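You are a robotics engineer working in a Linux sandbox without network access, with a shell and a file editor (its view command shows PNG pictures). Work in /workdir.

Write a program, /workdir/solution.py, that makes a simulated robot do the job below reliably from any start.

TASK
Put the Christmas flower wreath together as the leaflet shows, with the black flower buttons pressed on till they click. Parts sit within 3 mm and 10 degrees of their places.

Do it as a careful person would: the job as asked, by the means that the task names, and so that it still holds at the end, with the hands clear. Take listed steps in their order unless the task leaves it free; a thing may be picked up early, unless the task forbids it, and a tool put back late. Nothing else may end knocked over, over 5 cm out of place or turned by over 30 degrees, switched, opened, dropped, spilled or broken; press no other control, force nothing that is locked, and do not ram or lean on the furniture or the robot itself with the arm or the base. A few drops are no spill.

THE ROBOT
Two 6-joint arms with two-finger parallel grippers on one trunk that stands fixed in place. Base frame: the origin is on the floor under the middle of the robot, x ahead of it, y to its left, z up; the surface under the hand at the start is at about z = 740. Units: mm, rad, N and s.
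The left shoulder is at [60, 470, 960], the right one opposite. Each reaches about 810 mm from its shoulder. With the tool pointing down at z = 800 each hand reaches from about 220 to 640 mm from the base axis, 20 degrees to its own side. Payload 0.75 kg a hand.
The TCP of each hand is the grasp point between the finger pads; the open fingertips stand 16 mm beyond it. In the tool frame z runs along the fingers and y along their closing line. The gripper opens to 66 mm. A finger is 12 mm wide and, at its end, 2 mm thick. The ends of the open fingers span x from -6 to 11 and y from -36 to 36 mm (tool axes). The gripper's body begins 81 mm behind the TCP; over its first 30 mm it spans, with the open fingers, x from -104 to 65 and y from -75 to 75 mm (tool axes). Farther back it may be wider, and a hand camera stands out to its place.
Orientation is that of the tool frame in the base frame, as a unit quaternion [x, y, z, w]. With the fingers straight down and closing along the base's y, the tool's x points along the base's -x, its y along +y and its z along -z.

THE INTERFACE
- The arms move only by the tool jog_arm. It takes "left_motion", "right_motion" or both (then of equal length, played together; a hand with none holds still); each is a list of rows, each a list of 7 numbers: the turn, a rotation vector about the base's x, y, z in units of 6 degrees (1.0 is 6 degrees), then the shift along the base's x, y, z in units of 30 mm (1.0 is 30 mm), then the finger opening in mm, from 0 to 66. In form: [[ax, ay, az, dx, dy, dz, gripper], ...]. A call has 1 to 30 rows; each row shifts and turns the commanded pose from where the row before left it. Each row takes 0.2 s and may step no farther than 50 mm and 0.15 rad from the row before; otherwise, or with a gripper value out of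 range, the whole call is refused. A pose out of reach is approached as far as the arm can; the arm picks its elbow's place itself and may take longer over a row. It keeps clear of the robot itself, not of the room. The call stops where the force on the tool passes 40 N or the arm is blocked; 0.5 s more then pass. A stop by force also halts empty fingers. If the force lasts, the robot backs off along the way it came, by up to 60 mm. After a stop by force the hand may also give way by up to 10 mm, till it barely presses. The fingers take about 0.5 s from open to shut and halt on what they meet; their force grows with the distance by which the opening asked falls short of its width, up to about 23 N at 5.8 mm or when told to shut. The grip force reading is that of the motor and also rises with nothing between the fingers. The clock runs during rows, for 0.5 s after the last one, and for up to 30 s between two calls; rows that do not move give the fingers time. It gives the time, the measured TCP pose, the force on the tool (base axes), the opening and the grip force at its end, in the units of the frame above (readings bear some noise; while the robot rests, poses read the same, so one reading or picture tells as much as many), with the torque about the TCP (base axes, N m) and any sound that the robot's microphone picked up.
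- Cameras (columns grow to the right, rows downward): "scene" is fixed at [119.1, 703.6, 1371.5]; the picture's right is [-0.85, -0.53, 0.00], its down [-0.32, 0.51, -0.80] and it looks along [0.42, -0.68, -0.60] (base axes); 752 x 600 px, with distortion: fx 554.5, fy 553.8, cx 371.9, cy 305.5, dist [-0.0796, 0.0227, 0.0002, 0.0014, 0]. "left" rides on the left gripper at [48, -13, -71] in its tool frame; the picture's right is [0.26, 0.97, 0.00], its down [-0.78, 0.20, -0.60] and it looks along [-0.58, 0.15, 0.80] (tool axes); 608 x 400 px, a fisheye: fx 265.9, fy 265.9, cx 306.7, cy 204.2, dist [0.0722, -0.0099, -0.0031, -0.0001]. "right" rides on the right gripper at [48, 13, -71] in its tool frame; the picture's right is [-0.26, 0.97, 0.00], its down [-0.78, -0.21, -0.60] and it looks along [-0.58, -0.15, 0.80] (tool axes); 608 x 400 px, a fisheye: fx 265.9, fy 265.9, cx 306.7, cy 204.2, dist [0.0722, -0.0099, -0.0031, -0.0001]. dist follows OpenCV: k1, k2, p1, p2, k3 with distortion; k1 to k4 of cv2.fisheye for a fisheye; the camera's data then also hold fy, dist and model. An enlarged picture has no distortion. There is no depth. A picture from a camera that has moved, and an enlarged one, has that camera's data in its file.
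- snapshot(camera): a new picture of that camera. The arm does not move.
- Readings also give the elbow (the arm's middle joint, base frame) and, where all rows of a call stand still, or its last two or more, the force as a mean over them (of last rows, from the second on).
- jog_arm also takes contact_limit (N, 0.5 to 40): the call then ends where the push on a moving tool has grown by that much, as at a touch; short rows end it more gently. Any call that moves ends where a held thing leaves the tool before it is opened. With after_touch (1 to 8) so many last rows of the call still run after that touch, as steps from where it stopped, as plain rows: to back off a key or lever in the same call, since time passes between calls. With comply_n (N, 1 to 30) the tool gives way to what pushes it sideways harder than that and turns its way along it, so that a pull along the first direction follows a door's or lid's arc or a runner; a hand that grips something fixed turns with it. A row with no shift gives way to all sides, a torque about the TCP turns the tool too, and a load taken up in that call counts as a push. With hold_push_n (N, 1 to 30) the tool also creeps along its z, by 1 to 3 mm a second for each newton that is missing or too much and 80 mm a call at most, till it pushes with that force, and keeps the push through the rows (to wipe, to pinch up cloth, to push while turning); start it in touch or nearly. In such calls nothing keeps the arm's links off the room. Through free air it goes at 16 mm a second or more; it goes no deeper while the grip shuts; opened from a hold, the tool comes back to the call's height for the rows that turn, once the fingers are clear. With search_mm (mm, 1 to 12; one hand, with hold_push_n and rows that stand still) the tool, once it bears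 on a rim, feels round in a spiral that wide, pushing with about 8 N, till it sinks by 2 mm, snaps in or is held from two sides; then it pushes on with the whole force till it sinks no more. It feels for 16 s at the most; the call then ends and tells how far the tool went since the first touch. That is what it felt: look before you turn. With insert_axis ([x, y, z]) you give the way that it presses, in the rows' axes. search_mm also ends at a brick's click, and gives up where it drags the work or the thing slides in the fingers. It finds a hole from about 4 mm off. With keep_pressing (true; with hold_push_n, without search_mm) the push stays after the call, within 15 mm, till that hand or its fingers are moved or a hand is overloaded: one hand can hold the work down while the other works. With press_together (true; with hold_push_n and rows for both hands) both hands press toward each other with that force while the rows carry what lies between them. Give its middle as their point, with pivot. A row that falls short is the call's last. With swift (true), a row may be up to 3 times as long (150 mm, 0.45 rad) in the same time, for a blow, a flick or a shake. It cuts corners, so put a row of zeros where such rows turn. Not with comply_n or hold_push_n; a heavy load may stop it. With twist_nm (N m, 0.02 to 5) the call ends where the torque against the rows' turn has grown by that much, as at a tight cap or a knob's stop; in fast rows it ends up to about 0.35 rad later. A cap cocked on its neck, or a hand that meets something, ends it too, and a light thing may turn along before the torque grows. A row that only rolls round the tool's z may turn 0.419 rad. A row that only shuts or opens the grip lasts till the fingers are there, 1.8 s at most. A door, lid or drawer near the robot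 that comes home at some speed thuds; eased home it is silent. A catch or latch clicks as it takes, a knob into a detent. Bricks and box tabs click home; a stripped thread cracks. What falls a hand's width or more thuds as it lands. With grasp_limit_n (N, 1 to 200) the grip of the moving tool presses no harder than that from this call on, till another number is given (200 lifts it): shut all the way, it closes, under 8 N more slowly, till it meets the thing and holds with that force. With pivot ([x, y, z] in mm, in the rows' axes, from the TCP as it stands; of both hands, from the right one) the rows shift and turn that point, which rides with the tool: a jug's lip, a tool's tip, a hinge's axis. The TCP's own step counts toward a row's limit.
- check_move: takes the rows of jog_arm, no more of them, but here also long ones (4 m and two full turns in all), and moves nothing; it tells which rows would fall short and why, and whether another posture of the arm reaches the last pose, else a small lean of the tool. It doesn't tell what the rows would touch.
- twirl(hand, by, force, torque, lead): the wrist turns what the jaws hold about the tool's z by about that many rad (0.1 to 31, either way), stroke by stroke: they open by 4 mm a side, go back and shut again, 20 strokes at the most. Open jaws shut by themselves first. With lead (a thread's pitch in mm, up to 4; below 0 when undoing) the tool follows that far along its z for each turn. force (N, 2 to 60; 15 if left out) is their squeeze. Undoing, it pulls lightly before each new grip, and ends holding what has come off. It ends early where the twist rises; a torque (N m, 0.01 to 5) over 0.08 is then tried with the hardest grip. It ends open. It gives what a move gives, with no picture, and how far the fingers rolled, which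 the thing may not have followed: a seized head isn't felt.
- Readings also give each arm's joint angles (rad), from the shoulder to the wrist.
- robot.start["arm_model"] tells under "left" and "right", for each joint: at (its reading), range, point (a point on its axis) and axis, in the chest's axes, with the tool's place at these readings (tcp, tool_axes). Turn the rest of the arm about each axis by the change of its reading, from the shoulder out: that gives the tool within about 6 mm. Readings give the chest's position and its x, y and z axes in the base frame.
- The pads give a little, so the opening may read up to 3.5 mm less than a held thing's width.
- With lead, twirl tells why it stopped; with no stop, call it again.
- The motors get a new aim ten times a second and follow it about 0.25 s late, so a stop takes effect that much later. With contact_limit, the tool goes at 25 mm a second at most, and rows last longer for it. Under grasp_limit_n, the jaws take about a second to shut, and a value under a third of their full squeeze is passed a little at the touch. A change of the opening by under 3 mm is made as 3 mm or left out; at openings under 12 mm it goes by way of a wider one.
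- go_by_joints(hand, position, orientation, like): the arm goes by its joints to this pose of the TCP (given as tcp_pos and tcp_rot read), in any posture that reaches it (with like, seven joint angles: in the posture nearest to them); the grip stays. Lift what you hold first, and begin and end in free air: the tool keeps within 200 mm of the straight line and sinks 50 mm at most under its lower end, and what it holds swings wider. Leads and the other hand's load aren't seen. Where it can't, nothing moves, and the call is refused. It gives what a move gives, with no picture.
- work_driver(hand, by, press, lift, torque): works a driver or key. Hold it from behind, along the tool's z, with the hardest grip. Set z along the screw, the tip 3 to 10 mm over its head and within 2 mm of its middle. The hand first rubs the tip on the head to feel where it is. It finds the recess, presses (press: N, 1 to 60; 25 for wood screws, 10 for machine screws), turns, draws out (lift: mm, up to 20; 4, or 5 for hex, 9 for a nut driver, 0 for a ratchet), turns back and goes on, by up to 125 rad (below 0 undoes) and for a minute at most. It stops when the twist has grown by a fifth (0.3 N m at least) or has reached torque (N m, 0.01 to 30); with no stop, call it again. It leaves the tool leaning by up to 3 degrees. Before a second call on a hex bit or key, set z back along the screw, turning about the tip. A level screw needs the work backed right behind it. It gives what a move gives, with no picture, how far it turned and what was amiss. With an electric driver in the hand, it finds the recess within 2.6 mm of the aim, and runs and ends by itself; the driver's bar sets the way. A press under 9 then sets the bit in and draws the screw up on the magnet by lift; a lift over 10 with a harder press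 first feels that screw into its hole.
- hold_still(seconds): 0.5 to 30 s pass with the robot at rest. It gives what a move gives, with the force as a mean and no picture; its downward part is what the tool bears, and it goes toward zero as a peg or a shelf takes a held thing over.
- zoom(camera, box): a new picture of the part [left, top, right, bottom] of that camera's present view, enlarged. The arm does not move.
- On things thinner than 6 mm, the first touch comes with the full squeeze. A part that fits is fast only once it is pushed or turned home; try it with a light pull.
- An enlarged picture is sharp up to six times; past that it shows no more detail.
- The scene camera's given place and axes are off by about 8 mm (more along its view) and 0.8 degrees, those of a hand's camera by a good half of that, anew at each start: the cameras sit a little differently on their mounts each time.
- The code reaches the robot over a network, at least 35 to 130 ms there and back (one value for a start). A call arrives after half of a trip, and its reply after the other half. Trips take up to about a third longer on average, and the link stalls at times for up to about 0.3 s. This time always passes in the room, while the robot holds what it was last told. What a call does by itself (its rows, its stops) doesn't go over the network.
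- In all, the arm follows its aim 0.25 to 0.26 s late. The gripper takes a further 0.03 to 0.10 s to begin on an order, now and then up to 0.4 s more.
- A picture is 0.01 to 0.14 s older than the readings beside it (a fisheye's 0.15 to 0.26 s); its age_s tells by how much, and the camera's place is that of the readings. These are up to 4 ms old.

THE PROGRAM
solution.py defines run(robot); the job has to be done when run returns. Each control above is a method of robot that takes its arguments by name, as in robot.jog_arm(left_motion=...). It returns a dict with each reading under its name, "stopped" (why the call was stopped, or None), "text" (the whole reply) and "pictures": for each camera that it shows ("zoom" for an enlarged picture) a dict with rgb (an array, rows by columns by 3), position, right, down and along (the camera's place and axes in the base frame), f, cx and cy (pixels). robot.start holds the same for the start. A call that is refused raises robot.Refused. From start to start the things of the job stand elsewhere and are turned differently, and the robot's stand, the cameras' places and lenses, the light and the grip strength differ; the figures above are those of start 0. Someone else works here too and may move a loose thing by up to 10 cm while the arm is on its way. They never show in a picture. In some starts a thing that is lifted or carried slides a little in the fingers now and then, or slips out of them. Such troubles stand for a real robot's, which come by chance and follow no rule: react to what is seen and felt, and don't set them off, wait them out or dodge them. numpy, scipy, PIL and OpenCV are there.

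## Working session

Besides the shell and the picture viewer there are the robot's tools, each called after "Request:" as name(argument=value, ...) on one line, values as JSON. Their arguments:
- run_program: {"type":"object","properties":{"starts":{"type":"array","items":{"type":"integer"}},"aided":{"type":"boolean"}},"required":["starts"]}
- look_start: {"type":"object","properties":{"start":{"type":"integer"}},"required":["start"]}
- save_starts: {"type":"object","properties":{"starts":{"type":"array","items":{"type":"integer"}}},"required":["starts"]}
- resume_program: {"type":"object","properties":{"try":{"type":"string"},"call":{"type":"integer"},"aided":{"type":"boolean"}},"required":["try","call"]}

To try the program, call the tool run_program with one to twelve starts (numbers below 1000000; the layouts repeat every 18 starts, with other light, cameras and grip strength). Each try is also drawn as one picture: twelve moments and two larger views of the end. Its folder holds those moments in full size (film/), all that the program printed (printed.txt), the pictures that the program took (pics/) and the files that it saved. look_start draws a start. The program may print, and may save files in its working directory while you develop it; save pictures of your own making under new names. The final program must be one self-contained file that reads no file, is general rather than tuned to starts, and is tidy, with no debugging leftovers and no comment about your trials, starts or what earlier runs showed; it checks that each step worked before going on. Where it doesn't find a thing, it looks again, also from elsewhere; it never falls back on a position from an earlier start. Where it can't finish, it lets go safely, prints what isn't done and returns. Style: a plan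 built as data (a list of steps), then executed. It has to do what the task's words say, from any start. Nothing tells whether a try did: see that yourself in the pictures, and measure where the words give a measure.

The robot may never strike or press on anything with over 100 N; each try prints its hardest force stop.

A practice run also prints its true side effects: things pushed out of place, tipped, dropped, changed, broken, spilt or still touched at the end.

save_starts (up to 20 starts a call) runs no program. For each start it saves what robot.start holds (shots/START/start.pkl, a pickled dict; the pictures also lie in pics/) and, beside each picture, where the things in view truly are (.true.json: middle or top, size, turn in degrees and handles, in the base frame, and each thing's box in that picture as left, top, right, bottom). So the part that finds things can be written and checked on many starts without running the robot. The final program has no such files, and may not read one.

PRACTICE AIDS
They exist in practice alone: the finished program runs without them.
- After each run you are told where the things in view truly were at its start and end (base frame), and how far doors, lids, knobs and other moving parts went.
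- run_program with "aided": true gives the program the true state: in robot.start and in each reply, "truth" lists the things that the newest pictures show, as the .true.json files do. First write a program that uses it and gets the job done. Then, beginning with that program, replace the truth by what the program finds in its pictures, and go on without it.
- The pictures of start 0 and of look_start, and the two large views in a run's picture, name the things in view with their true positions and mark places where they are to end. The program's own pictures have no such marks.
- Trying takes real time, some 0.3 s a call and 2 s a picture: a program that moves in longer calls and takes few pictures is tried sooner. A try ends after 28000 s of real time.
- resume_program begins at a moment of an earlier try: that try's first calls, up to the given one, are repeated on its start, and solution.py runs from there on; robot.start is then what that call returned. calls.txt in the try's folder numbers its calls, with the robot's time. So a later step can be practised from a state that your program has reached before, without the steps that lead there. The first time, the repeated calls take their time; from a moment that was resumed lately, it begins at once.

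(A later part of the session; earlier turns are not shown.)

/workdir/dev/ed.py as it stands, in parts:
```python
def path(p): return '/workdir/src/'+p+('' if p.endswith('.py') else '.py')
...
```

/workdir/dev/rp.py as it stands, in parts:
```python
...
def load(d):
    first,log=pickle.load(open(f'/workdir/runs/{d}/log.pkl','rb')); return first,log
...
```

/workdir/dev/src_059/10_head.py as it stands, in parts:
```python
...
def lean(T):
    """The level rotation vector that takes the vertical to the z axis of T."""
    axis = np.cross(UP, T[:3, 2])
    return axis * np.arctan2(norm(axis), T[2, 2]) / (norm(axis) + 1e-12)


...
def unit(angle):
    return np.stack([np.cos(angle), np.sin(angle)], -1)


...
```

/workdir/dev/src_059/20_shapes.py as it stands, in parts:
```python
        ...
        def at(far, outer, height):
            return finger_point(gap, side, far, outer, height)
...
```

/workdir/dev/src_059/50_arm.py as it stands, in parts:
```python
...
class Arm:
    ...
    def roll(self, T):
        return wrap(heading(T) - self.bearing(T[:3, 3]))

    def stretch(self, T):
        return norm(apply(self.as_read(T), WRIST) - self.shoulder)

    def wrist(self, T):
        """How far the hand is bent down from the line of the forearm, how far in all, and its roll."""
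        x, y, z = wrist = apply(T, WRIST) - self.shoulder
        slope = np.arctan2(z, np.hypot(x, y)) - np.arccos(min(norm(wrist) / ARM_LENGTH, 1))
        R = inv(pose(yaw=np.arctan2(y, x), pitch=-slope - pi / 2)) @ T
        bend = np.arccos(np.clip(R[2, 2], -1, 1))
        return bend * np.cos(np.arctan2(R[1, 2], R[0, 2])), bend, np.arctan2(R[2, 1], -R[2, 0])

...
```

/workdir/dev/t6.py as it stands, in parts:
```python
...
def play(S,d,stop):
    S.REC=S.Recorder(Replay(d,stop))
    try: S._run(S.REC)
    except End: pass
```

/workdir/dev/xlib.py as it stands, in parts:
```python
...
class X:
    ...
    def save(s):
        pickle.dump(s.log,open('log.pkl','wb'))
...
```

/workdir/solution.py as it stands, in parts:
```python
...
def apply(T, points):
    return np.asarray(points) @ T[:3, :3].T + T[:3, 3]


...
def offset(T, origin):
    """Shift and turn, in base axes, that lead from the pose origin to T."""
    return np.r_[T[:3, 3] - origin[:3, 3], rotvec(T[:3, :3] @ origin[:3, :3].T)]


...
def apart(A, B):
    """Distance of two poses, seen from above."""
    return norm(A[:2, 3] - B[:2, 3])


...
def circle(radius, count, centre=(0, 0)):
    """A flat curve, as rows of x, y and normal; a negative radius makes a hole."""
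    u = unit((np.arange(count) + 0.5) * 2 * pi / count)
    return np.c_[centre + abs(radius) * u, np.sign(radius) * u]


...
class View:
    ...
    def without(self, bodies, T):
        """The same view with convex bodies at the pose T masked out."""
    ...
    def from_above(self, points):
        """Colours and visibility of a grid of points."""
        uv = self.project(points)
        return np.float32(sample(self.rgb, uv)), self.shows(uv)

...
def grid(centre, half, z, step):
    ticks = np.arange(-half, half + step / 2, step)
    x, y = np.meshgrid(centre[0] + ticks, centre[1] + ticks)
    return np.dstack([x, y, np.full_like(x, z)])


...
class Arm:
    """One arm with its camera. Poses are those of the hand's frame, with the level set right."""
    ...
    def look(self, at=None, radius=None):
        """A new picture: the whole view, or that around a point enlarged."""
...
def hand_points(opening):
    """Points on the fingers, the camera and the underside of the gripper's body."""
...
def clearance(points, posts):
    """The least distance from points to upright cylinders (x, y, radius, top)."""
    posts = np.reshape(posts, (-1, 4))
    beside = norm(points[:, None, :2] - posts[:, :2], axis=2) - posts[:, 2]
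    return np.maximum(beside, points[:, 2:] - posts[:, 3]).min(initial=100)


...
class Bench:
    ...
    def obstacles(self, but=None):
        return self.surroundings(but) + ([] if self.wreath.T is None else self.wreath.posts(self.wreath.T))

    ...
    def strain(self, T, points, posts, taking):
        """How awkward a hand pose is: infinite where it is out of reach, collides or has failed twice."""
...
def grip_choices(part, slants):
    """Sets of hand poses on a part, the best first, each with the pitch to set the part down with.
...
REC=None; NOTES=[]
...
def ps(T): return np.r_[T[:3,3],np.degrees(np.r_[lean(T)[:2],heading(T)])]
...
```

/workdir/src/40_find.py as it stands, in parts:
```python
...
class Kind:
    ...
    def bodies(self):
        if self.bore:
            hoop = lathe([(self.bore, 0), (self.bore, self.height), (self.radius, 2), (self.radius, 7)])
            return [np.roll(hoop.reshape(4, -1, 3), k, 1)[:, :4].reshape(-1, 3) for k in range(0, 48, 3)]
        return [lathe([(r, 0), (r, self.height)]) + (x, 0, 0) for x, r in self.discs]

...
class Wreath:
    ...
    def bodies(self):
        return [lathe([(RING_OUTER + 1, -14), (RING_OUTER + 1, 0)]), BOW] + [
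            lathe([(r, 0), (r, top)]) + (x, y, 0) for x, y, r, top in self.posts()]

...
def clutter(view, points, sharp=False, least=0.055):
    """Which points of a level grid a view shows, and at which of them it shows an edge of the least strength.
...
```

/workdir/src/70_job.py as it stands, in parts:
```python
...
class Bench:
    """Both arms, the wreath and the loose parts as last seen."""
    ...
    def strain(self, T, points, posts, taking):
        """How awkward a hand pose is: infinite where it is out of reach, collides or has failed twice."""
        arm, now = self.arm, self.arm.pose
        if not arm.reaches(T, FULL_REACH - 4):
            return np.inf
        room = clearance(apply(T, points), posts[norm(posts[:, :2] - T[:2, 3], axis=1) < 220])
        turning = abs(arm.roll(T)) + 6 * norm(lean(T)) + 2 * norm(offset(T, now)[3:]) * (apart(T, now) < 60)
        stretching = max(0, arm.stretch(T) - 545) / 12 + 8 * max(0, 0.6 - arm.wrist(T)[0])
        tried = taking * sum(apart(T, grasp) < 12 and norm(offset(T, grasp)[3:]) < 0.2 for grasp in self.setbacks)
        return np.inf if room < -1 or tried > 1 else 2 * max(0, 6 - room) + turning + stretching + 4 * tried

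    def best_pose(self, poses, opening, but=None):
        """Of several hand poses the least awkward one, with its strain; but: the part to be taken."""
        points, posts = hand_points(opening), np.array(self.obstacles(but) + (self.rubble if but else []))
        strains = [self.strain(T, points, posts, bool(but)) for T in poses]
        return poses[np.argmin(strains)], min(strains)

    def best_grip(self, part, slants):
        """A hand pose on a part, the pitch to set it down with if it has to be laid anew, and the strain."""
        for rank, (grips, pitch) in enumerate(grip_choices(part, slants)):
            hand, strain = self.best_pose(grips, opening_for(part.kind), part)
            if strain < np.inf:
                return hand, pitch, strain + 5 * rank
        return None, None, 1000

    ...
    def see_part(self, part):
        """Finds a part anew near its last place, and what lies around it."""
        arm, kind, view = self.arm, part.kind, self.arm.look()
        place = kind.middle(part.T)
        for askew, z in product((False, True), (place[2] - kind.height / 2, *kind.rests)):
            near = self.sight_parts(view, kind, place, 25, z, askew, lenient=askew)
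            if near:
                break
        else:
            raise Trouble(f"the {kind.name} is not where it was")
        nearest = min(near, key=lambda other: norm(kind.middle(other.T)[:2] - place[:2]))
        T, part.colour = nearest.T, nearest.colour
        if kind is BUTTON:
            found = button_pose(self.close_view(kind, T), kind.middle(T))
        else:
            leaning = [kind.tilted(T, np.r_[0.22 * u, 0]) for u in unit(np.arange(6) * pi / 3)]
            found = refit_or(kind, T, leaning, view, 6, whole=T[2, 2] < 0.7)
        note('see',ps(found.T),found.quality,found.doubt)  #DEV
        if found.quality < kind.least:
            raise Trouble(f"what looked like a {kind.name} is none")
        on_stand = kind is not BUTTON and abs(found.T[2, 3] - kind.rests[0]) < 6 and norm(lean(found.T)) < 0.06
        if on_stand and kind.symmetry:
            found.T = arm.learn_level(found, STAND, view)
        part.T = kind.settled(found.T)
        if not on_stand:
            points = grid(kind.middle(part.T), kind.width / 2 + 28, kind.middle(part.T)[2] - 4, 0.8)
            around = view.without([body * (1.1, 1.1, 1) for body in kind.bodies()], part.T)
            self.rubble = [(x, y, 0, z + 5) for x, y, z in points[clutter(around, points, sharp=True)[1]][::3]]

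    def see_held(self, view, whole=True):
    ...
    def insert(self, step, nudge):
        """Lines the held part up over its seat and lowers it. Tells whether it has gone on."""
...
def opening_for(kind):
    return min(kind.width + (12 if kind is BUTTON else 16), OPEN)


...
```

```bash
cd /workdir; grep -n "def clutter" -A32 src/*.py; grep -n "def clearance" -A14 src/*.py; grep -n "def hand_points" -A22 src/*.py; cat dev/t36.py; cat dev/t6.py
```

```text
src/40_find.py:355:def clutter(view, points, sharp=False, least=0.055):
src/40_find.py-356-    """Which points of a level grid a view shows, and at which of them it shows an edge of the least strength.
src/40_find.py-357-
src/40_find.py-358-    With sharp, soft edges like that of the hand's own shadow do not count.
src/40_find.py-359-    """
src/40_find.py-360-    def slope(image):
src/40_find.py-361-        return norm(np.hypot(cv2.Sobel(image, -1, 1, 0), cv2.Sobel(image, -1, 0, 1)), axis=2) / 8
src/40_find.py-362-
src/40_find.py-363-    image, seen = view.from_above(points)
src/40_find.py-364-    image = np.log(cv2.GaussianBlur(image, (0, 0), 0.7) + 25)
src/40_find.py-365-    ray = points - view.T[:3, 3]
src/40_find.py-366-    seen = ndimage.binary_erosion(seen, iterations=2) & (norm(ray[..., :2], axis=2) < -1.4 * ray[..., 2])
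src/40_find.py-367-    edge = seen & (slope(image) > least)
src/40_find.py-368-    if sharp:
src/40_find.py-369-        edge &= slope(image - cv2.GaussianBlur(image, (0, 0), 2.5)) > 0.032
src/40_find.py-370-    return seen, edge
src/50_arm.py:313:def clearance(points, posts):
src/50_arm.py-314-    """The least distance from points to upright cylinders (x, y, radius, top)."""
src/50_arm.py-315-    posts = np.reshape(posts, (-1, 4))
src/50_arm.py-316-    beside = norm(points[:, None, :2] - posts[:, :2], axis=2) - posts[:, 2]
src/50_arm.py-317-    return np.maximum(beside, points[:, 2:] - posts[:, 3]).min(initial=100)
src/50_arm.py-318-
src/50_arm.py:303:def hand_points(opening):
src/50_arm.py-304-    """Points on the fingers, the camera and the underside of the gripper's body."""
src/50_arm.py-305-    fingers = [finger_point(opening, side, far, outer, height) for side in (1, -1) for far in (0, 1)
src/50_arm.py-306-               for outer in (0, 1) for height in (0, 6, 14, 25, 40, 55, 70)]
src/50_arm.py-307-    knuckles = [(-23, side * (opening / 2 + y), 58) for side in (1, -1) for y in (7, 17, 28)]
src/50_arm.py-308-    camera = [(x, y, 74) for x in (-66, -50, -34) for y in range(-32, 33, 16)]
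src/50_arm.py-309-    body = [(x, y, 95) for x in range(-60, 109, 21) for y in range(-75, 76, 25)]
src/50_arm.py-310-    return np.vstack([fingers, knuckles, camera, body])
src/50_arm.py-311-
src/50_arm.py-312-
src/50_arm.py-313-def clearance(points, posts):
src/50_arm.py-314-    """The least distance from points to upright cylinders (x, y, radius, top)."""
src/50_arm.py-315-    posts = np.reshape(posts, (-1, 4))
src/50_arm.py-316-    beside = norm(points[:, None, :2] - posts[:, :2], axis=2) - posts[:, 2]
src/50_arm.py-317-    return np.maximum(beside, points[:, 2:] - posts[:, 3]).min(initial=100)
src/50_arm.py-318-
import sys,time; sys.path.insert(0,'/workdir/dev')
from t6 import *
d='061_start942'; S=old(d); S.ECHO=False; ims=[]
cg=S.Bench.choose_grip; look=S.Arm.look; last={}
def look2(self,at=None,radius=None):
    v=look(self,at,radius)
    if at is None: last['v']=v
    return v
S.Arm.look=look2
def cg2(self,part,slants):
    hand,pitch=cg(self,part,slants)
    if part.kind is S.BUTTON and np.linalg.norm(part.T[:2,3]-(413,273))<15 and self.rubble:
        c=part.T[:2,3]; pts=S.grid(c,40,744,0.2); im,seen=last['v'].from_above(pts); im=np.clip(im,0,255).astype(np.uint8)[:,:,::-1].copy()
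        def px(p): return tuple(((np.array(p[:2])-pts[0,0,:2])/0.2).round().astype(int).tolist())
        for r in self.rubble: cv2.circle(im,px(r),1,(255,0,255),-1)
        for p in S.apply(hand,S.hand_points(S.opening_for(part.kind))):
            if p[2]<752: cv2.circle(im,px(p),3,(0,0,255),-1)
        im=im[::-1].copy(); cv2.putText(im,str(S.REC.n),(5,20),0,0.7,(255,0,0),2); ims.append(im)
        print(S.REC.n,S.ps(hand),len(self.rubble),self.rubble[0][3])
    return hand,pitch
S.Bench.choose_grip=cg2
play(S,d,620)
ims=ims[:8]
while len(ims)%4: ims.append(ims[0]*0)
cv2.imwrite('/workdir/pics/t36.png',np.vstack([np.hstack(ims[i:i+4]) for i in range(0,len(ims),4)]))
import sys; sys.path.insert(0,'/workdir/dev')
from rp import *
import plt, importlib.util
np.set_printoptions(suppress=True,precision=2,linewidth=170)
def old(d):
    sp=importlib.util.spec_from_file_location('old',f'/workdir/runs/{d}/solution.py'); m=importlib.util.module_from_spec(sp); sys.modules['old']=m; sp.loader.exec_module(m); m.dev_floor=lambda *a:None; return m
def play(S,d,stop):
    S.REC=S.Recorder(Replay(d,stop))
    try: S._run(S.REC)
    except End: pass
```

```bash
cd /workdir; cp -r src dev/src_061; python - <<'E'
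import re
p='src/70_job.py'; s=open(p).read()
old='''        if not on_stand:
            points = grid(kind.middle(part.T), kind.width / 2 + 28, kind.middle(part.T)[2] - 4, 0.8)
            around = view.without([body * (1.1, 1.1, 1) for body in kind.bodies()], part.T)
            self.rubble = [(x, y, 0, z + 5) for x, y, z in points[clutter(around, points, sharp=True)[1]][::3]]
'''
new='''        if not on_stand:
            self.rubble = rubble_around(part, view)
'''
assert old in s; s=s.replace(old,new)
old='''        tried = taking * sum(apart(T, grasp) < 12 and norm(offset(T, grasp)[3:]) < 0.2 for grasp in self.setbacks)
        return np.inf if room < -1 or tried > 1 else 2 * max(0, 6 - room) + turning + stretching + 4 * tried
'''
new='''        failed = [grasp for grasp in self.setbacks if taking and apart(T, grasp) < 12]
        tried = sum(norm(offset(T, grasp)[3:]) < 0.2 for grasp in failed)
        repeating = 4 * tried + 3 * sum((T[:3, 1] @ grasp[:3, 1]) ** 2 for grasp in failed)
        return np.inf if room < -1 or tried > 1 else 2 * max(0, 6 - room) + turning + stretching + repeating
'''
assert old in s; s=s.replace(old,new)
open(p,'w').write(s)
p='src/40_find.py'; s=open(p).read()
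s=s.rstrip('\n')+'''


def rubble_around(part, view):
    """Low posts for the edges beside a part, for where these run on out of sight, and for what lies beyond them."""
    kind, middle = part.kind, part.kind.middle(part.T)
    points = grid(middle, kind.width / 2 + 28, middle[2] - 4, 0.8)
    seen, edge = clutter(view.without([body * (1.1, 1.1, 1) for body in kind.bodies()], part.T), points, sharp=True)
    hidden = ~seen & (norm(points - middle, axis=2) > kind.width / 2 + 3)
    spots = points[ndimage.binary_dilation(edge, iterations=16, mask=hidden)][::3, :2] - middle[:2]
    return [(*(middle[:2] + spread * spot), 0, middle[2] + 1) for spot in spots for spread in (1, 1.3)]
'''
open(p,'w').write(s)
E
tail -30 src/40_find.py | head -12; cat dev/build.sh; dev/build.sh; cat > dev/t37.py <<'E'
import sys,time; sys.path.insert(0,'/workdir/dev')
from t6 import *
import importlib.util
d=sys.argv[1]; stop=int(sys.argv[2]); S=old(d); S.ECHO=False; ims=[]
sp=importlib.util.spec_from_file_location('new','/workdir/solution.py'); N=importlib.util.module_from_spec(sp); sys.modules['new']=N; sp.loader.exec_module(N)
cg=S.Bench.choose_grip; look=S.Arm.look; last={}
def look2(self,at=None,radius=None):
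    v=look(self,at,radius)
    if at is None: last['v']=v
    return v
S.Arm.look=look2
def cg2(self,part,slants):
    if self.rubble:
        keep,st,sb=self.rubble,S.Bench.strain,self.setbacks
        self.rubble=N.rubble_around(part,last['v']); S.Bench.strain=N.Bench.strain
        t=time.time(); h2=self.best_grip(part,slants)[0]; t=time.time()-t
        self.setbacks=[]; h3=self.best_grip(part,slants)[0]
        rub=self.rubble; self.rubble,S.Bench.strain,self.setbacks=keep,st,sb
    hand,pitch=cg(self,part,slants)
    if self.rubble and h2 is not None:
        c=part.kind.middle(part.T)[:2]; pts=S.grid(c,50,744,0.33); im,seen=last['v'].from_above(pts); im=np.clip(im,0,255).astype(np.uint8)[:,:,::-1].copy()
        def px(p): return tuple(((np.array(p[:2])-pts[0,0,:2])/0.33).round().astype(int).tolist())
        for r in rub: cv2.circle(im,px(r),0,(255,0,255),-1)
        for H,col,r in ((hand,(0,0,255),4),(h2,(0,200,0),3),(h3,(255,0,0),2)):
          for p in S.apply(H,S.hand_points(S.opening_for(part.kind))):
            if p[2]<752: cv2.circle(im,px(p),r,col,-1)
        im=im[::-1].copy(); cv2.putText(im,str(S.REC.n),(5,20),0,0.7,(255,0,0),2); ims.append(im)
        print(S.REC.n,part.kind.name,S.ps(hand),S.ps(h2)[5],S.ps(h3)[5],len(rub),round(t,2))
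    return hand,pitch
S.Bench.choose_grip=cg2
play(S,d,stop)
ims=ims[:15]
while len(ims)%5: ims.append(ims[0]*0)
cv2.imwrite('/workdir/pics/t37.png',np.vstack([np.hstack(ims[i:i+5]) for i in range(0,len(ims),5)]))
E
time python dev/t37.py 061_start942 620 | tail -30
```

```text
        return [(*apply(self.T, (x + 18, y, 0))[:2], 20, TABLE + (x + 10) / np.tan(self.LEAN))
                for x in range(0, 160, 20) for y in np.linspace(14 - self.HALF, self.HALF - 14, 18)]


def clutter(view, points, sharp=False, least=0.055):
    """Which points of a level grid a view shows, and at which of them it shows an edge of the least strength.

    With sharp, soft edges like that of the hand's own shadow do not count.
    """
    def slope(image):
        return norm(np.hypot(cv2.Sobel(image, -1, 1, 0), cv2.Sobel(image, -1, 0, 1)), axis=2) / 8

#!/bin/bash
# build.sh [experiment]  -> solution.py with dev tail ; build.sh final -> clean
cd /workdir
if [ "$1" = final ]; then cat src/*.py | grep -v '#DEV' > solution.py; else cat src/*.py ${1:+dev/$1.py} dev/tail.py > solution.py; fi
python3 -m py_compile solution.py && wc -l solution.py
2204 solution.py
364 button [412.47 273.54 744.76  -0.    -0.   -48.75] -33.75334647595118 -33.75334647595118 652 0.07
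Setback: the hand does not get down far enough.
448 button [412.6  273.57 744.47  -0.    -0.    -2.89] -32.89479877011902 -32.89479877011902 590 0.07
452 button [412.37 273.28 744.1    0.    -0.   -52.07] 7.933910083527376 7.933910083527376 686 0.07
456 button [412.64 273.8  744.31  -0.    -0.    -3.85] -48.84612775774584 -48.84612775774584 542 0.06
Setback: the hand does not get down far enough.
479 button [412.67 273.64 744.61  -0.    -0.   -49.05] -34.054044682501385 -34.054044682501385 612 0.08
Setback: the hand does not get down far enough.
502 button [412.48 273.87 744.42  -0.    -0.   -22.65] -82.64573040139953 -22.64573040139955 632 0.07
Setback: the hand does not get down far enough.
525 button [412.16 272.97 744.84   0.    -0.    14.31] 59.31019028453436 -0.6898097154656297 762 0.09
Setback: the hand does not get down far enough.
548 button [413.05 273.8  744.09  -0.    -0.   -86.95] -101.95173006078763 -41.95173006078764 534 0.07
552 button [413.36 273.48 744.08  -0.    -0.   -84.26] -99.26127866547881 -84.26127866547883 466 0.06
real	0m59.483s
user	0m57.993s
sys	0m0.369s
```

View /workdir/pics/t37.png

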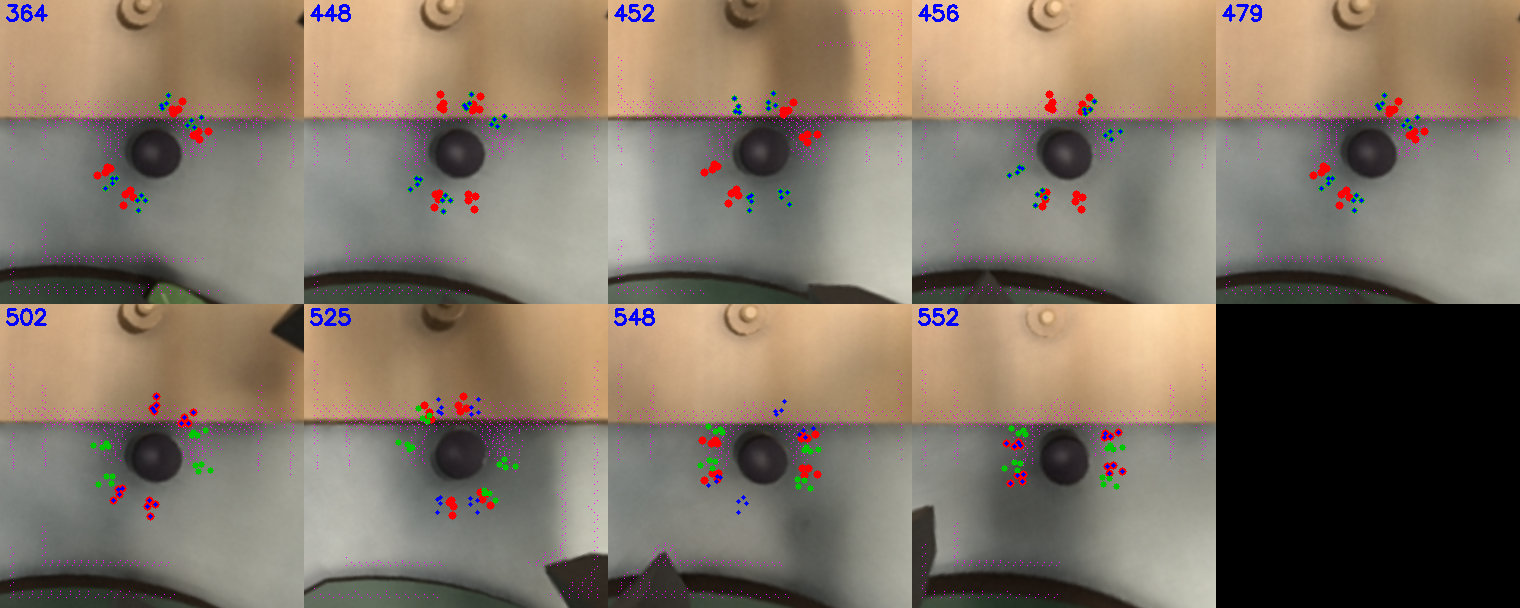

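```bash
cd /workdir; python - <<'E'
p='src/40_find.py'; s=open(p).read()
i=s.index('def rubble_around')
s=s[:i]+'''def rubble_around(part, view):
    """Low posts on all ground beyond the nearest edges around a part; gaps in an edge are bridged."""
    kind, middle, far = part.kind, part.kind.middle(part.T), part.kind.width / 2 + 28
    points = grid(middle, far, middle[2] - 4, 0.8)
    edge = clutter(view.without([body * (1.1, 1.1, 1) for body in kind.bodies()], part.T), points, sharp=True)[1]
    spots, bare = (points[edge] - middle) @ (1, 1j, 0), np.full(48, far)
    np.minimum.at(bare, np.round(np.angle(spots) * 24 / pi).astype(int) % 48, abs(spots))
    bare = ndimage.grey_opening(bare, 11, mode="wrap")
    return [(*middle[:2] + r * unit(k * pi / 24), 0, middle[2] + 1)
            for k in range(48) for r in np.arange(bare[k], far, 2)]
'''
open(p,'w').write(s)
E
dev/build.sh; time python dev/t37.py 061_start942 620 | tail -30
```

```text
2206 solution.py
364 button [412.47 273.54 744.76  -0.    -0.   -48.75] -18.753346475951204 -18.753346475951204 234 0.04
Setback: the hand does not get down far enough.
448 button [412.6  273.57 744.47  -0.    -0.    -2.89] -32.89479877011902 -32.89479877011902 216 0.04
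452 button [412.37 273.28 744.1    0.    -0.   -52.07] -7.066089916472619 -7.066089916472619 209 0.04
456 button [412.64 273.8  744.31  -0.    -0.    -3.85] -78.84612775774586 -78.84612775774586 214 0.04
Setback: the hand does not get down far enough.
479 button [412.67 273.64 744.61  -0.    -0.   -49.05] -79.05404468250138 -34.054044682501385 225 0.04
Setback: the hand does not get down far enough.
502 button [412.48 273.87 744.42  -0.    -0.   -22.65] -82.64573040139953 -37.64573040139954 221 0.04
Setback: the hand does not get down far enough.
525 button [412.16 272.97 744.84   0.    -0.    14.31] 59.31019028453436 14.310190284534366 213 0.04
Setback: the hand does not get down far enough.
548 button [413.05 273.8  744.09  -0.    -0.   -86.95] -86.95173006078764 -86.95173006078764 218 0.04
552 button [413.36 273.48 744.08  -0.    -0.   -84.26] -84.26127866547883 -84.26127866547883 204 0.04
real	0m55.275s
user	0m54.688s
sys	0m0.469s
```

View /workdir/pics/t37.png

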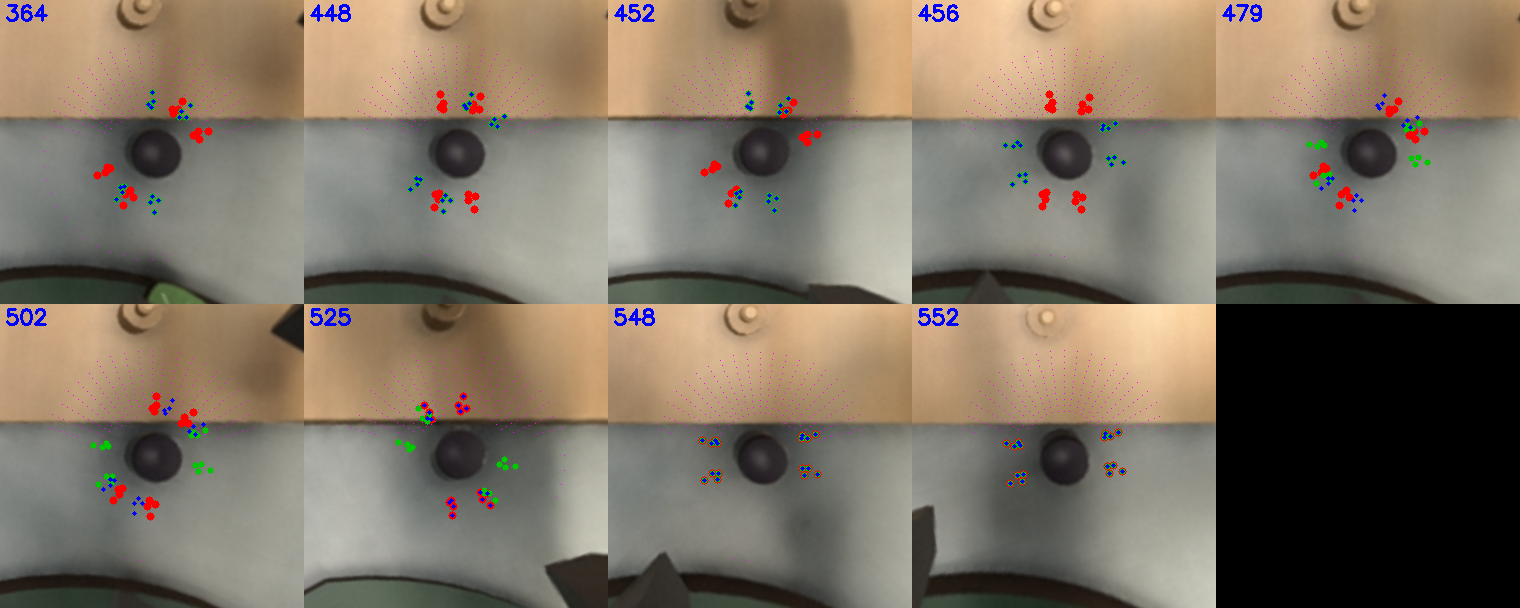

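```bash
cd /workdir; cat > dev/t38.py <<'E'
import sys,time; sys.path.insert(0,'/workdir/dev')
from t6 import *
import importlib.util
d=sys.argv[1]; stop=int(sys.argv[2]); S=old(d); S.ECHO=False; ims=[]
sp=importlib.util.spec_from_file_location('new','/workdir/solution.py'); N=importlib.util.module_from_spec(sp); sys.modules['new']=N; sp.loader.exec_module(N)
cg=S.Bench.choose_grip; look=S.Arm.look; last={}
def look2(self,at=None,radius=None):
    v=look(self,at,radius)
    if at is None: last['v']=v
    return v
S.Arm.look=look2
def cg2(self,part,slants):
    if self.rubble:
        rub=np.array(N.rubble_around(part,last['v'])); ob=np.array(self.obstacles(part)); pts=S.hand_points(S.opening_for(part.kind))
        grips,_=next(S.grip_choices(part,slants)); print(S.REC.n,slants,len(grips))
        for T in grips:
            st=self.strain(T,pts,np.array([(0,0,0,0.)]),False)
            if st<np.inf: print(np.round(S.ps(T)[3:]),'base %.1f'%st,'obst %.1f'%S.clearance(S.apply(T,pts),ob),'rubble %.1f'%S.clearance(S.apply(T,pts),rub))
    return cg(self,part,slants)
S.Bench.choose_grip=cg2
play(S,d,stop)
E
python dev/t38.py 061_start942 366 | tail -40
```

```text
364 [0] 24
[-0. -0. -4.] base 1.4 obst 10.5 rubble 0.7
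[-0. -0. 11.] base 2.2 obst 8.8 rubble 0.7
[-0. -0. 26.] base 2.9 obst 7.9 rubble 0.6
[-0. -0. 41.] base 3.7 obst 11.1 rubble 0.7
[-0. -0. 56.] base 4.5 obst 17.1 rubble 0.6
[-0. -0. 71.] base 5.3 obst 22.7 rubble 0.2
[-0. -0. 86.] base 6.1 obst 25.8 rubble 0.5
[ -0.  -0. 101.] base 6.9 obst 25.0 rubble 1.7
[ -0.  -0. 116.] base 7.7 obst 22.7 rubble 0.9
[ -0.  -0. 176.] base 8.0 obst 9.3 rubble 0.7
[  -0.   -0. -169.] base 7.3 obst 9.7 rubble 0.7
[  -0.   -0. -154.] base 6.5 obst 7.7 rubble 0.6
[  -0.   -0. -139.] base 5.7 obst 7.7 rubble 0.7
[  -0.   -0. -124.] base 4.9 obst 12.4 rubble 0.6
[  -0.   -0. -109.] base 4.1 obst 18.8 rubble 0.2
[ -0.  -0. -94.] base 3.3 obst 22.7 rubble 0.5
[ -0.  -0. -79.] base 2.5 obst 22.7 rubble 1.7
[ -0.  -0. -64.] base 1.8 obst 18.2 rubble 0.9
[ -0.  -0. -49.] base 1.0 obst 11.4 rubble 0.7
[ -0.  -0. -34.] base 0.2 obst 7.7 rubble 0.5
[ -0.  -0. -19.] base 0.6 obst 7.7 rubble 0.7
Setback: the hand does not get down far enough.
```

```bash
cd /workdir; python - <<'E'
p='src/50_arm.py'; s=open(p).read()
i=s.index('def clearance(points, posts):')
s=s[:i]+'''def distances(points, posts):
    """The distance from each point to the nearest of some upright cylinders (x, y, radius, top)."""
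    posts = np.reshape(posts, (-1, 4))
    beside = norm(points[:, None, :2] - posts[:, :2], axis=2) - posts[:, 2]
    return np.maximum(beside, points[:, 2:] - posts[:, 3]).min(axis=1, initial=100)


def clearance(points, posts):
    return distances(points, posts).min()

'''
open(p,'w').write(s)
p='src/70_job.py'; s=open(p).read()
old=s[s.index("        room = clearance(apply(T, points), posts[norm("):s.index("        strains = [self.strain(T, points, posts, bool(but))")]
new='''        points = apply(T, points)
        room = clearance(points, posts[norm(posts[:, :2] - T[:2, 3], axis=1) < 220])
        crowding = 2 * max(0, 6 - room) + taking * np.maximum(0, 5 - distances(points, self.rubble)).sum() / 2
        turning = abs(arm.roll(T)) + 6 * norm(lean(T)) + 2 * norm(offset(T, now)[3:]) * (apart(T, now) < 60)
        stretching = max(0, arm.stretch(T) - 545) / 12 + 8 * max(0, 0.6 - arm.wrist(T)[0])
        failed = [grasp for grasp in self.setbacks if taking and apart(T, grasp) < 12]
        tried = sum(norm(offset(T, grasp)[3:]) < 0.2 for grasp in failed)
        repeating = 4 * tried + 3 * sum((T[:3, 1] @ grasp[:3, 1]) ** 2 for grasp in failed)
        return np.inf if room < -1 or tried > 1 else crowding + turning + stretching + repeating

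    def best_pose(self, poses, opening, but=None):
        """Of several hand poses the least awkward one, with its strain; but: the part to be taken."""
        points, posts = hand_points(opening), np.array(self.obstacles(but))
'''
s=s.replace(old,new); open(p,'w').write(s)
E
diff dev/src_061/70_job.py src/70_job.py; tail -5 dev/src_061/50_arm.py | cat -A | tail -3; dev/build.sh
sed -i 's/keep,st,sb=self.rubble,S.Bench.strain,self.setbacks/keep,st,sb,bp=self.rubble,S.Bench.strain,self.setbacks,S.Bench.best_pose; S.Bench.best_pose=N.Bench.best_pose/; s/self.rubble,S.Bench.strain,self.setbacks=keep,st,sb/self.rubble,S.Bench.strain,self.setbacks,S.Bench.best_pose=keep,st,sb,bp/' dev/t37.py; python dev/t37.py 061_start942 620 | tail -30
```

```text
342c342,344
<         room = clearance(apply(T, points), posts[norm(posts[:, :2] - T[:2, 3], axis=1) < 220])
---
>         points = apply(T, points)
>         room = clearance(points, posts[norm(posts[:, :2] - T[:2, 3], axis=1) < 220])
>         crowding = 2 * max(0, 6 - room) + taking * np.maximum(0, 5 - distances(points, self.rubble)).sum() / 2
345,346c347,350
<         tried = taking * sum(apart(T, grasp) < 12 and norm(offset(T, grasp)[3:]) < 0.2 for grasp in self.setbacks)
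<         return np.inf if room < -1 or tried > 1 else 2 * max(0, 6 - room) + turning + stretching + 4 * tried
---
>         failed = [grasp for grasp in self.setbacks if taking and apart(T, grasp) < 12]
>         tried = sum(norm(offset(T, grasp)[3:]) < 0.2 for grasp in failed)
>         repeating = 4 * tried + 3 * sum((T[:3, 1] @ grasp[:3, 1]) ** 2 for grasp in failed)
>         return np.inf if room < -1 or tried > 1 else crowding + turning + stretching + repeating
350c354
<         points, posts = hand_points(opening), np.array(self.obstacles(but) + (self.rubble if but else []))
---
>         points, posts = hand_points(opening), np.array(self.obstacles(but))
398,400c402
<             points = grid(kind.middle(part.T), kind.width / 2 + 28, kind.middle(part.T)[2] - 4, 0.8)
<             around = view.without([body * (1.1, 1.1, 1) for body in kind.bodies()], part.T)
<             self.rubble = [(x, y, 0, z + 5) for x, y, z in points[clutter(around, points, sharp=True)[1]][::3]]
---
>             self.rubble = rubble_around(part, view)
    beside = norm(points[:, None, :2] - posts[:, :2], axis=2) - posts[:, 2]$
    return np.maximum(beside, points[:, 2:] - posts[:, 3]).min(initial=100)$
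$
2212 solution.py
364 button [412.47 273.54 744.76  -0.    -0.   -48.75] -63.753346475951155 -63.753346475951155 234 0.04
Setback: the hand does not get down far enough.
448 button [412.6  273.57 744.47  -0.    -0.    -2.89] -62.894798770118975 -62.894798770118975 216 0.04
452 button [412.37 273.28 744.1    0.    -0.   -52.07] -67.0660899164726 -67.0660899164726 209 0.04
456 button [412.64 273.8  744.31  -0.    -0.    -3.85] -63.84612775774582 -63.84612775774582 214 0.04
Setback: the hand does not get down far enough.
479 button [412.67 273.64 744.61  -0.    -0.   -49.05] -64.05404468250134 -64.05404468250134 225 0.04
Setback: the hand does not get down far enough.
502 button [412.48 273.87 744.42  -0.    -0.   -22.65] -67.6457304013995 -67.6457304013995 221 0.04
Setback: the hand does not get down far enough.
525 button [412.16 272.97 744.84   0.    -0.    14.31] 74.31019028453437 -60.68980971546562 213 0.04
Setback: the hand does not get down far enough.
548 button [413.05 273.8  744.09  -0.    -0.   -86.95] -86.95173006078764 -71.95173006078765 218 0.04
552 button [413.36 273.48 744.08  -0.    -0.   -84.26] -84.26127866547883 -84.26127866547883 204 0.04
```

View /workdir/pics/t37.png

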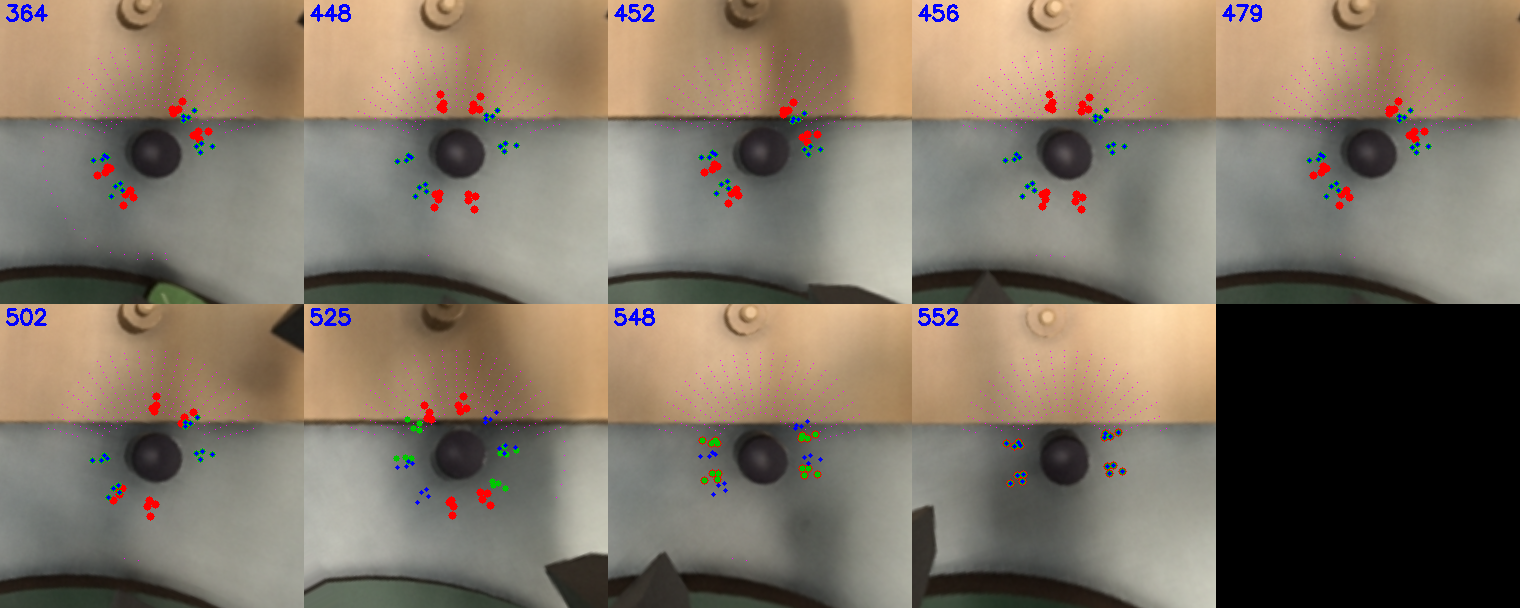

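```bash
cd /workdir; python - <<'E'
p='src/70_job.py'; s=open(p).read()
old="        crowding = 2 * max(0, 6 - room) + taking * np.maximum(0, 5 - distances(points, self.rubble)).sum() / 2\n"
new="        crowding = 2 * max(0, 6 - room) + taking * (np.maximum(0, 3.5 - distances(points, self.rubble)) ** 2).sum() / 2\n"
assert old in s; s=s.replace(old,new); open(p,'w').write(s); print(len(new))
E
dev/build.sh;  python dev/t37.py 061_start942 620 | grep -v Setback | tail -30
```

```text
120
2212 solution.py
364 button [412.47 273.54 744.76  -0.    -0.   -48.75] -78.75334647595119 -78.75334647595119 234 0.04
448 button [412.6  273.57 744.47  -0.    -0.    -2.89] -77.89479877011901 -77.89479877011901 216 0.04
452 button [412.37 273.28 744.1    0.    -0.   -52.07] -82.06608991647265 -82.06608991647265 209 0.04
456 button [412.64 273.8  744.31  -0.    -0.    -3.85] -78.84612775774586 -78.84612775774586 214 0.04
479 button [412.67 273.64 744.61  -0.    -0.   -49.05] -79.05404468250138 -79.05404468250138 225 0.04
502 button [412.48 273.87 744.42  -0.    -0.   -22.65] -82.64573040139953 -82.64573040139953 221 0.04
525 button [412.16 272.97 744.84   0.    -0.    14.31] -90.68980971546564 -90.68980971546564 213 0.05
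548 button [413.05 273.8  744.09  -0.    -0.   -86.95] -86.95173006078764 -86.95173006078764 218 0.04
552 button [413.36 273.48 744.08  -0.    -0.   -84.26] -84.26127866547883 -84.26127866547883 204 0.05
```

```bash
cd /workdir; for d in $(ls -d runs/0[4-6][0-9]_start* ); do if [ -f $d/log.pkl ] && grep -q "def rubble\|self.rubble = \[(x, y, 0, z + 5)" $d/solution.py; then echo "$(basename $d) calls=$(wc -l < $d/calls.txt) troubles=$(grep -c TROUBLE $d/notes.txt) setdown=$(grep -c 'set down' $d/notes.txt) $(grep TROUBLE $d/notes.txt | sed 's/.*TROUBLE//' | sort | uniq -c | sort -rn | head -2 | tr -s ' ' | tr '\n' ';')"; fi; done | grep -v "troubles=0 setdown=0" | tail -30
```

```text
047_start416 calls=1414 troubles=17 setdown=0  15 no loose leaf pair is to be seen; 1 the ring has been moved;
047_start420 calls=989 troubles=1 setdown=0  1 the hand was stopped on its way down;
047_start421 calls=1063 troubles=0 setdown=3 
047_start423 calls=1144 troubles=0 setdown=3 
047_start426 calls=1151 troubles=1 setdown=4  1 the hand was stopped on its way down;
047_start427 calls=896 troubles=0 setdown=3 
047_start428 calls=842 troubles=0 setdown=1 
050_start504 calls=1178 troubles=2 setdown=2  1 the leaf pair does not sit in its place; 1 the flower does not go on;
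050_start511 calls=1132 troubles=2 setdown=3  1 the button is not between the fingers; 1 the arm was stopped on its way;
050_start512 calls=894 troubles=0 setdown=1 
050_start513 calls=1136 troubles=0 setdown=3 
050_start514 calls=1143 troubles=1 setdown=2  1 the button is not between the fingers;
050_start516 calls=1062 troubles=0 setdown=2 
050_start517 calls=984 troubles=2 setdown=3  2 the hand was stopped on its way down;
050_start519 calls=1127 troubles=1 setdown=2  1 the collar does not go on;
050_start521 calls=1028 troubles=3 setdown=0  3 the hand was stopped on its way down;
054_start504 calls=1641 troubles=7 setdown=7  1 the leaf pair does not sit in its place; 1 the leaf pair does not show under the flower;
054_start513 calls=1504 troubles=6 setdown=9  1 the leaf pair does not sit in its place; 1 the leaf pair does not show under the flower;
054_start612 calls=1434 troubles=7 setdown=7  1 the leaf pair does not sit in its place; 1 the leaf pair does not show under the flower;
054_start613 calls=1282 troubles=6 setdown=6  1 the leaf pair does not sit in its place; 1 the leaf pair does not show under the flower;
054_start628 calls=1465 troubles=7 setdown=6  1 the leaf pair does not sit in its place; 1 the leaf pair does not show under the flower;
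054_start727 calls=1652 troubles=9 setdown=9  2 the button is not where it was; 1 the leaf pair does not sit in its place;
054_start730 calls=1895 troubles=20 setdown=8  14 the ring cannot be brought within reach; 1 the leaf pair does not sit in its place;
054_start732 calls=1510 troubles=7 setdown=8  1 what looked like a button is none; 1 the leaf pair does not sit in its place;
055_start730 calls=1699 troubles=1 setdown=1  1 the hand does not get down far enough;
060_start939 calls=166 troubles=2 setdown=0  2 the ring cannot be brought within reach;
060_start948 calls=114 troubles=2 setdown=0  2 the ring cannot be brought within reach;
061_start942 calls=1110 troubles=5 setdown=0  5 the hand does not get down far enough;
061_start948 calls=977 troubles=1 setdown=2  1 what looked like a button is none;
061_start951 calls=1111 troubles=0 setdown=1 
```

```bash
cd /workdir; cat > dev/t39.py <<'E'
import sys,time; sys.path.insert(0,'/workdir/dev')
from t6 import *
import importlib.util
d=sys.argv[1]; stop=int(sys.argv[2]); S=old(d); S.ECHO=False; ims=[]
sp=importlib.util.spec_from_file_location('new','/workdir/solution.py'); N=importlib.util.module_from_spec(sp); sys.modules['new']=N; sp.loader.exec_module(N)
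cg=S.Bench.choose_grip; look=S.Arm.look; last={}; sp_=S.Bench.see_part
def look2(self,at=None,radius=None):
    v=look(self,at,radius)
    if at is None: last['v']=v
    return v
S.Arm.look=look2
def sp2(self,part):
    keep=self.rubble; self.rubble=mark=[]
    sp_(self,part)
    last['off']=self.rubble is not mark
    if not last['off']: self.rubble=keep
S.Bench.see_part=sp2
def cg2(self,part,slants):
    off=last.pop('off',False)
    if off:
        keep,st,bp=self.rubble,S.Bench.strain,S.Bench.best_pose; S.Bench.best_pose=N.Bench.best_pose
        self.rubble=N.rubble_around(part,last['v']); S.Bench.strain=N.Bench.strain
        h2=self.best_grip(part,slants)[0]
        rub=self.rubble; self.rubble,S.Bench.strain,S.Bench.best_pose=keep,st,bp
    hand,pitch=cg(self,part,slants)
    if off and h2 is not None:
        same=np.allclose(hand,h2); last['n']=last.get('n',0)+1
        if not same:
            c=part.kind.middle(part.T)[:2]; pts=S.grid(c,50,744,0.33); im,seen=last['v'].from_above(pts); im=np.clip(im,0,255).astype(np.uint8)[:,:,::-1].copy()
            def px(p): return tuple(((np.array(p[:2])-pts[0,0,:2])/0.33).round().astype(int).tolist())
            for r in rub: cv2.circle(im,px(r),1,(255,0,255),-1)
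            for H,col,r in ((hand,(0,0,255),4),(h2,(0,200,0),3)):
              for p in S.apply(H,S.hand_points(S.opening_for(part.kind))):
                if p[2]<756: cv2.circle(im,px(p),r,col,-1)
            im=im[::-1].copy(); cv2.putText(im,d[4:]+' '+str(S.REC.n),(5,20),0,0.6,(255,0,0),2); ims.append(im)
            print(S.REC.n,part.kind.name,S.ps(hand)[3:],S.ps(h2)[3:],len(rub))
    return hand,pitch
S.Bench.choose_grip=cg2
import io,contextlib
play(S,d,stop)
print(d,'off-stand choices',last.get('n',0),'changed',len(ims))
if ims: np.save(f'/workdir/pics/t39_{d}.npy',np.array(ims))
E
rm -f pics/t39_*; (timeout 550 python dev/t39.py 054_start513 1500 > /tmp/a.txt 2>&1; timeout 250 python dev/t39.py 061_start948 970 >> /tmp/a.txt 2>&1) & (timeout 550 python dev/t39.py 054_start732 1500 > /tmp/b.txt 2>&1; timeout 250 python dev/t39.py 061_start951 1100 >> /tmp/b.txt 2>&1); wait; grep -hv "^Setback" /tmp/a.txt /tmp/b.txt | cut -c1-160 | tail -50
```

```text
(test) moved leaf pair [327.   6.] [370. 500.] ring [424.   8.] call 448
(test) moved flower [425.  98.] [328. 124.] ring [432.   1.] call 817
900 flower [ -0.     0.   -81.11] [ -0.     0.   -45.11] 201
903 flower [  0.     0.   -81.03] [   0.      0.   -117.03] 239
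(test) moved collar [ 447. -160.] [ 490. -660.] ring [438. -63.] call 1270
1418 collar [  0.     0.   -30.53] [ -7.62 -12.92 -30.53] 1046
054_start513 off-stand choices 15 changed 3
571 button [-31.88  -8.54 -75.  ] [-28.58 -16.5  -60.  ] 125
593 button [31.88 -8.54 75.  ] [ 28.58 -16.5   60.  ] 121
061_start948 off-stand choices 8 changed 2
528 flower [  -8.49    5.28 -121.85] [  0.     0.   -49.85] 438
(test) moved flower [359.  36.] [324.  96.] ring [442. -15.] call 547
(test) moved leaf pair [360.  37.] [490. 490.] ring [442. -15.] call 670
977 button [-31.88  -8.54 -75.  ] [-28.58 -16.5  -60.  ] 122
999 button [31.88 -8.54 75.  ] [ 28.58 -16.5   60.  ] 123
(test) moved collar [ 484. -158.] [ 420. -560.] ring [416. -89.] call 1283
1409 collar [  0.     0.   -14.56] [ -3.77 -14.52 -14.56] 1043
054_start732 off-stand choices 15 changed 4
521 button [ -0.    -0.   -18.51] [ -0.    -0.   -33.51] 48
061_start951 off-stand choices 7 changed 1
```

```bash
cd /workdir; python - <<'E'
import numpy as np,cv2,glob
ims=[im for f in sorted(glob.glob('pics/t39_*.npy')) for im in np.load(f)]
while len(ims)%5: ims.append(ims[0]*0)
cv2.imwrite('pics/t39.png',np.vstack([np.hstack(ims[i:i+5]) for i in range(0,len(ims),5)]))
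E
```

```text
(no output)
```

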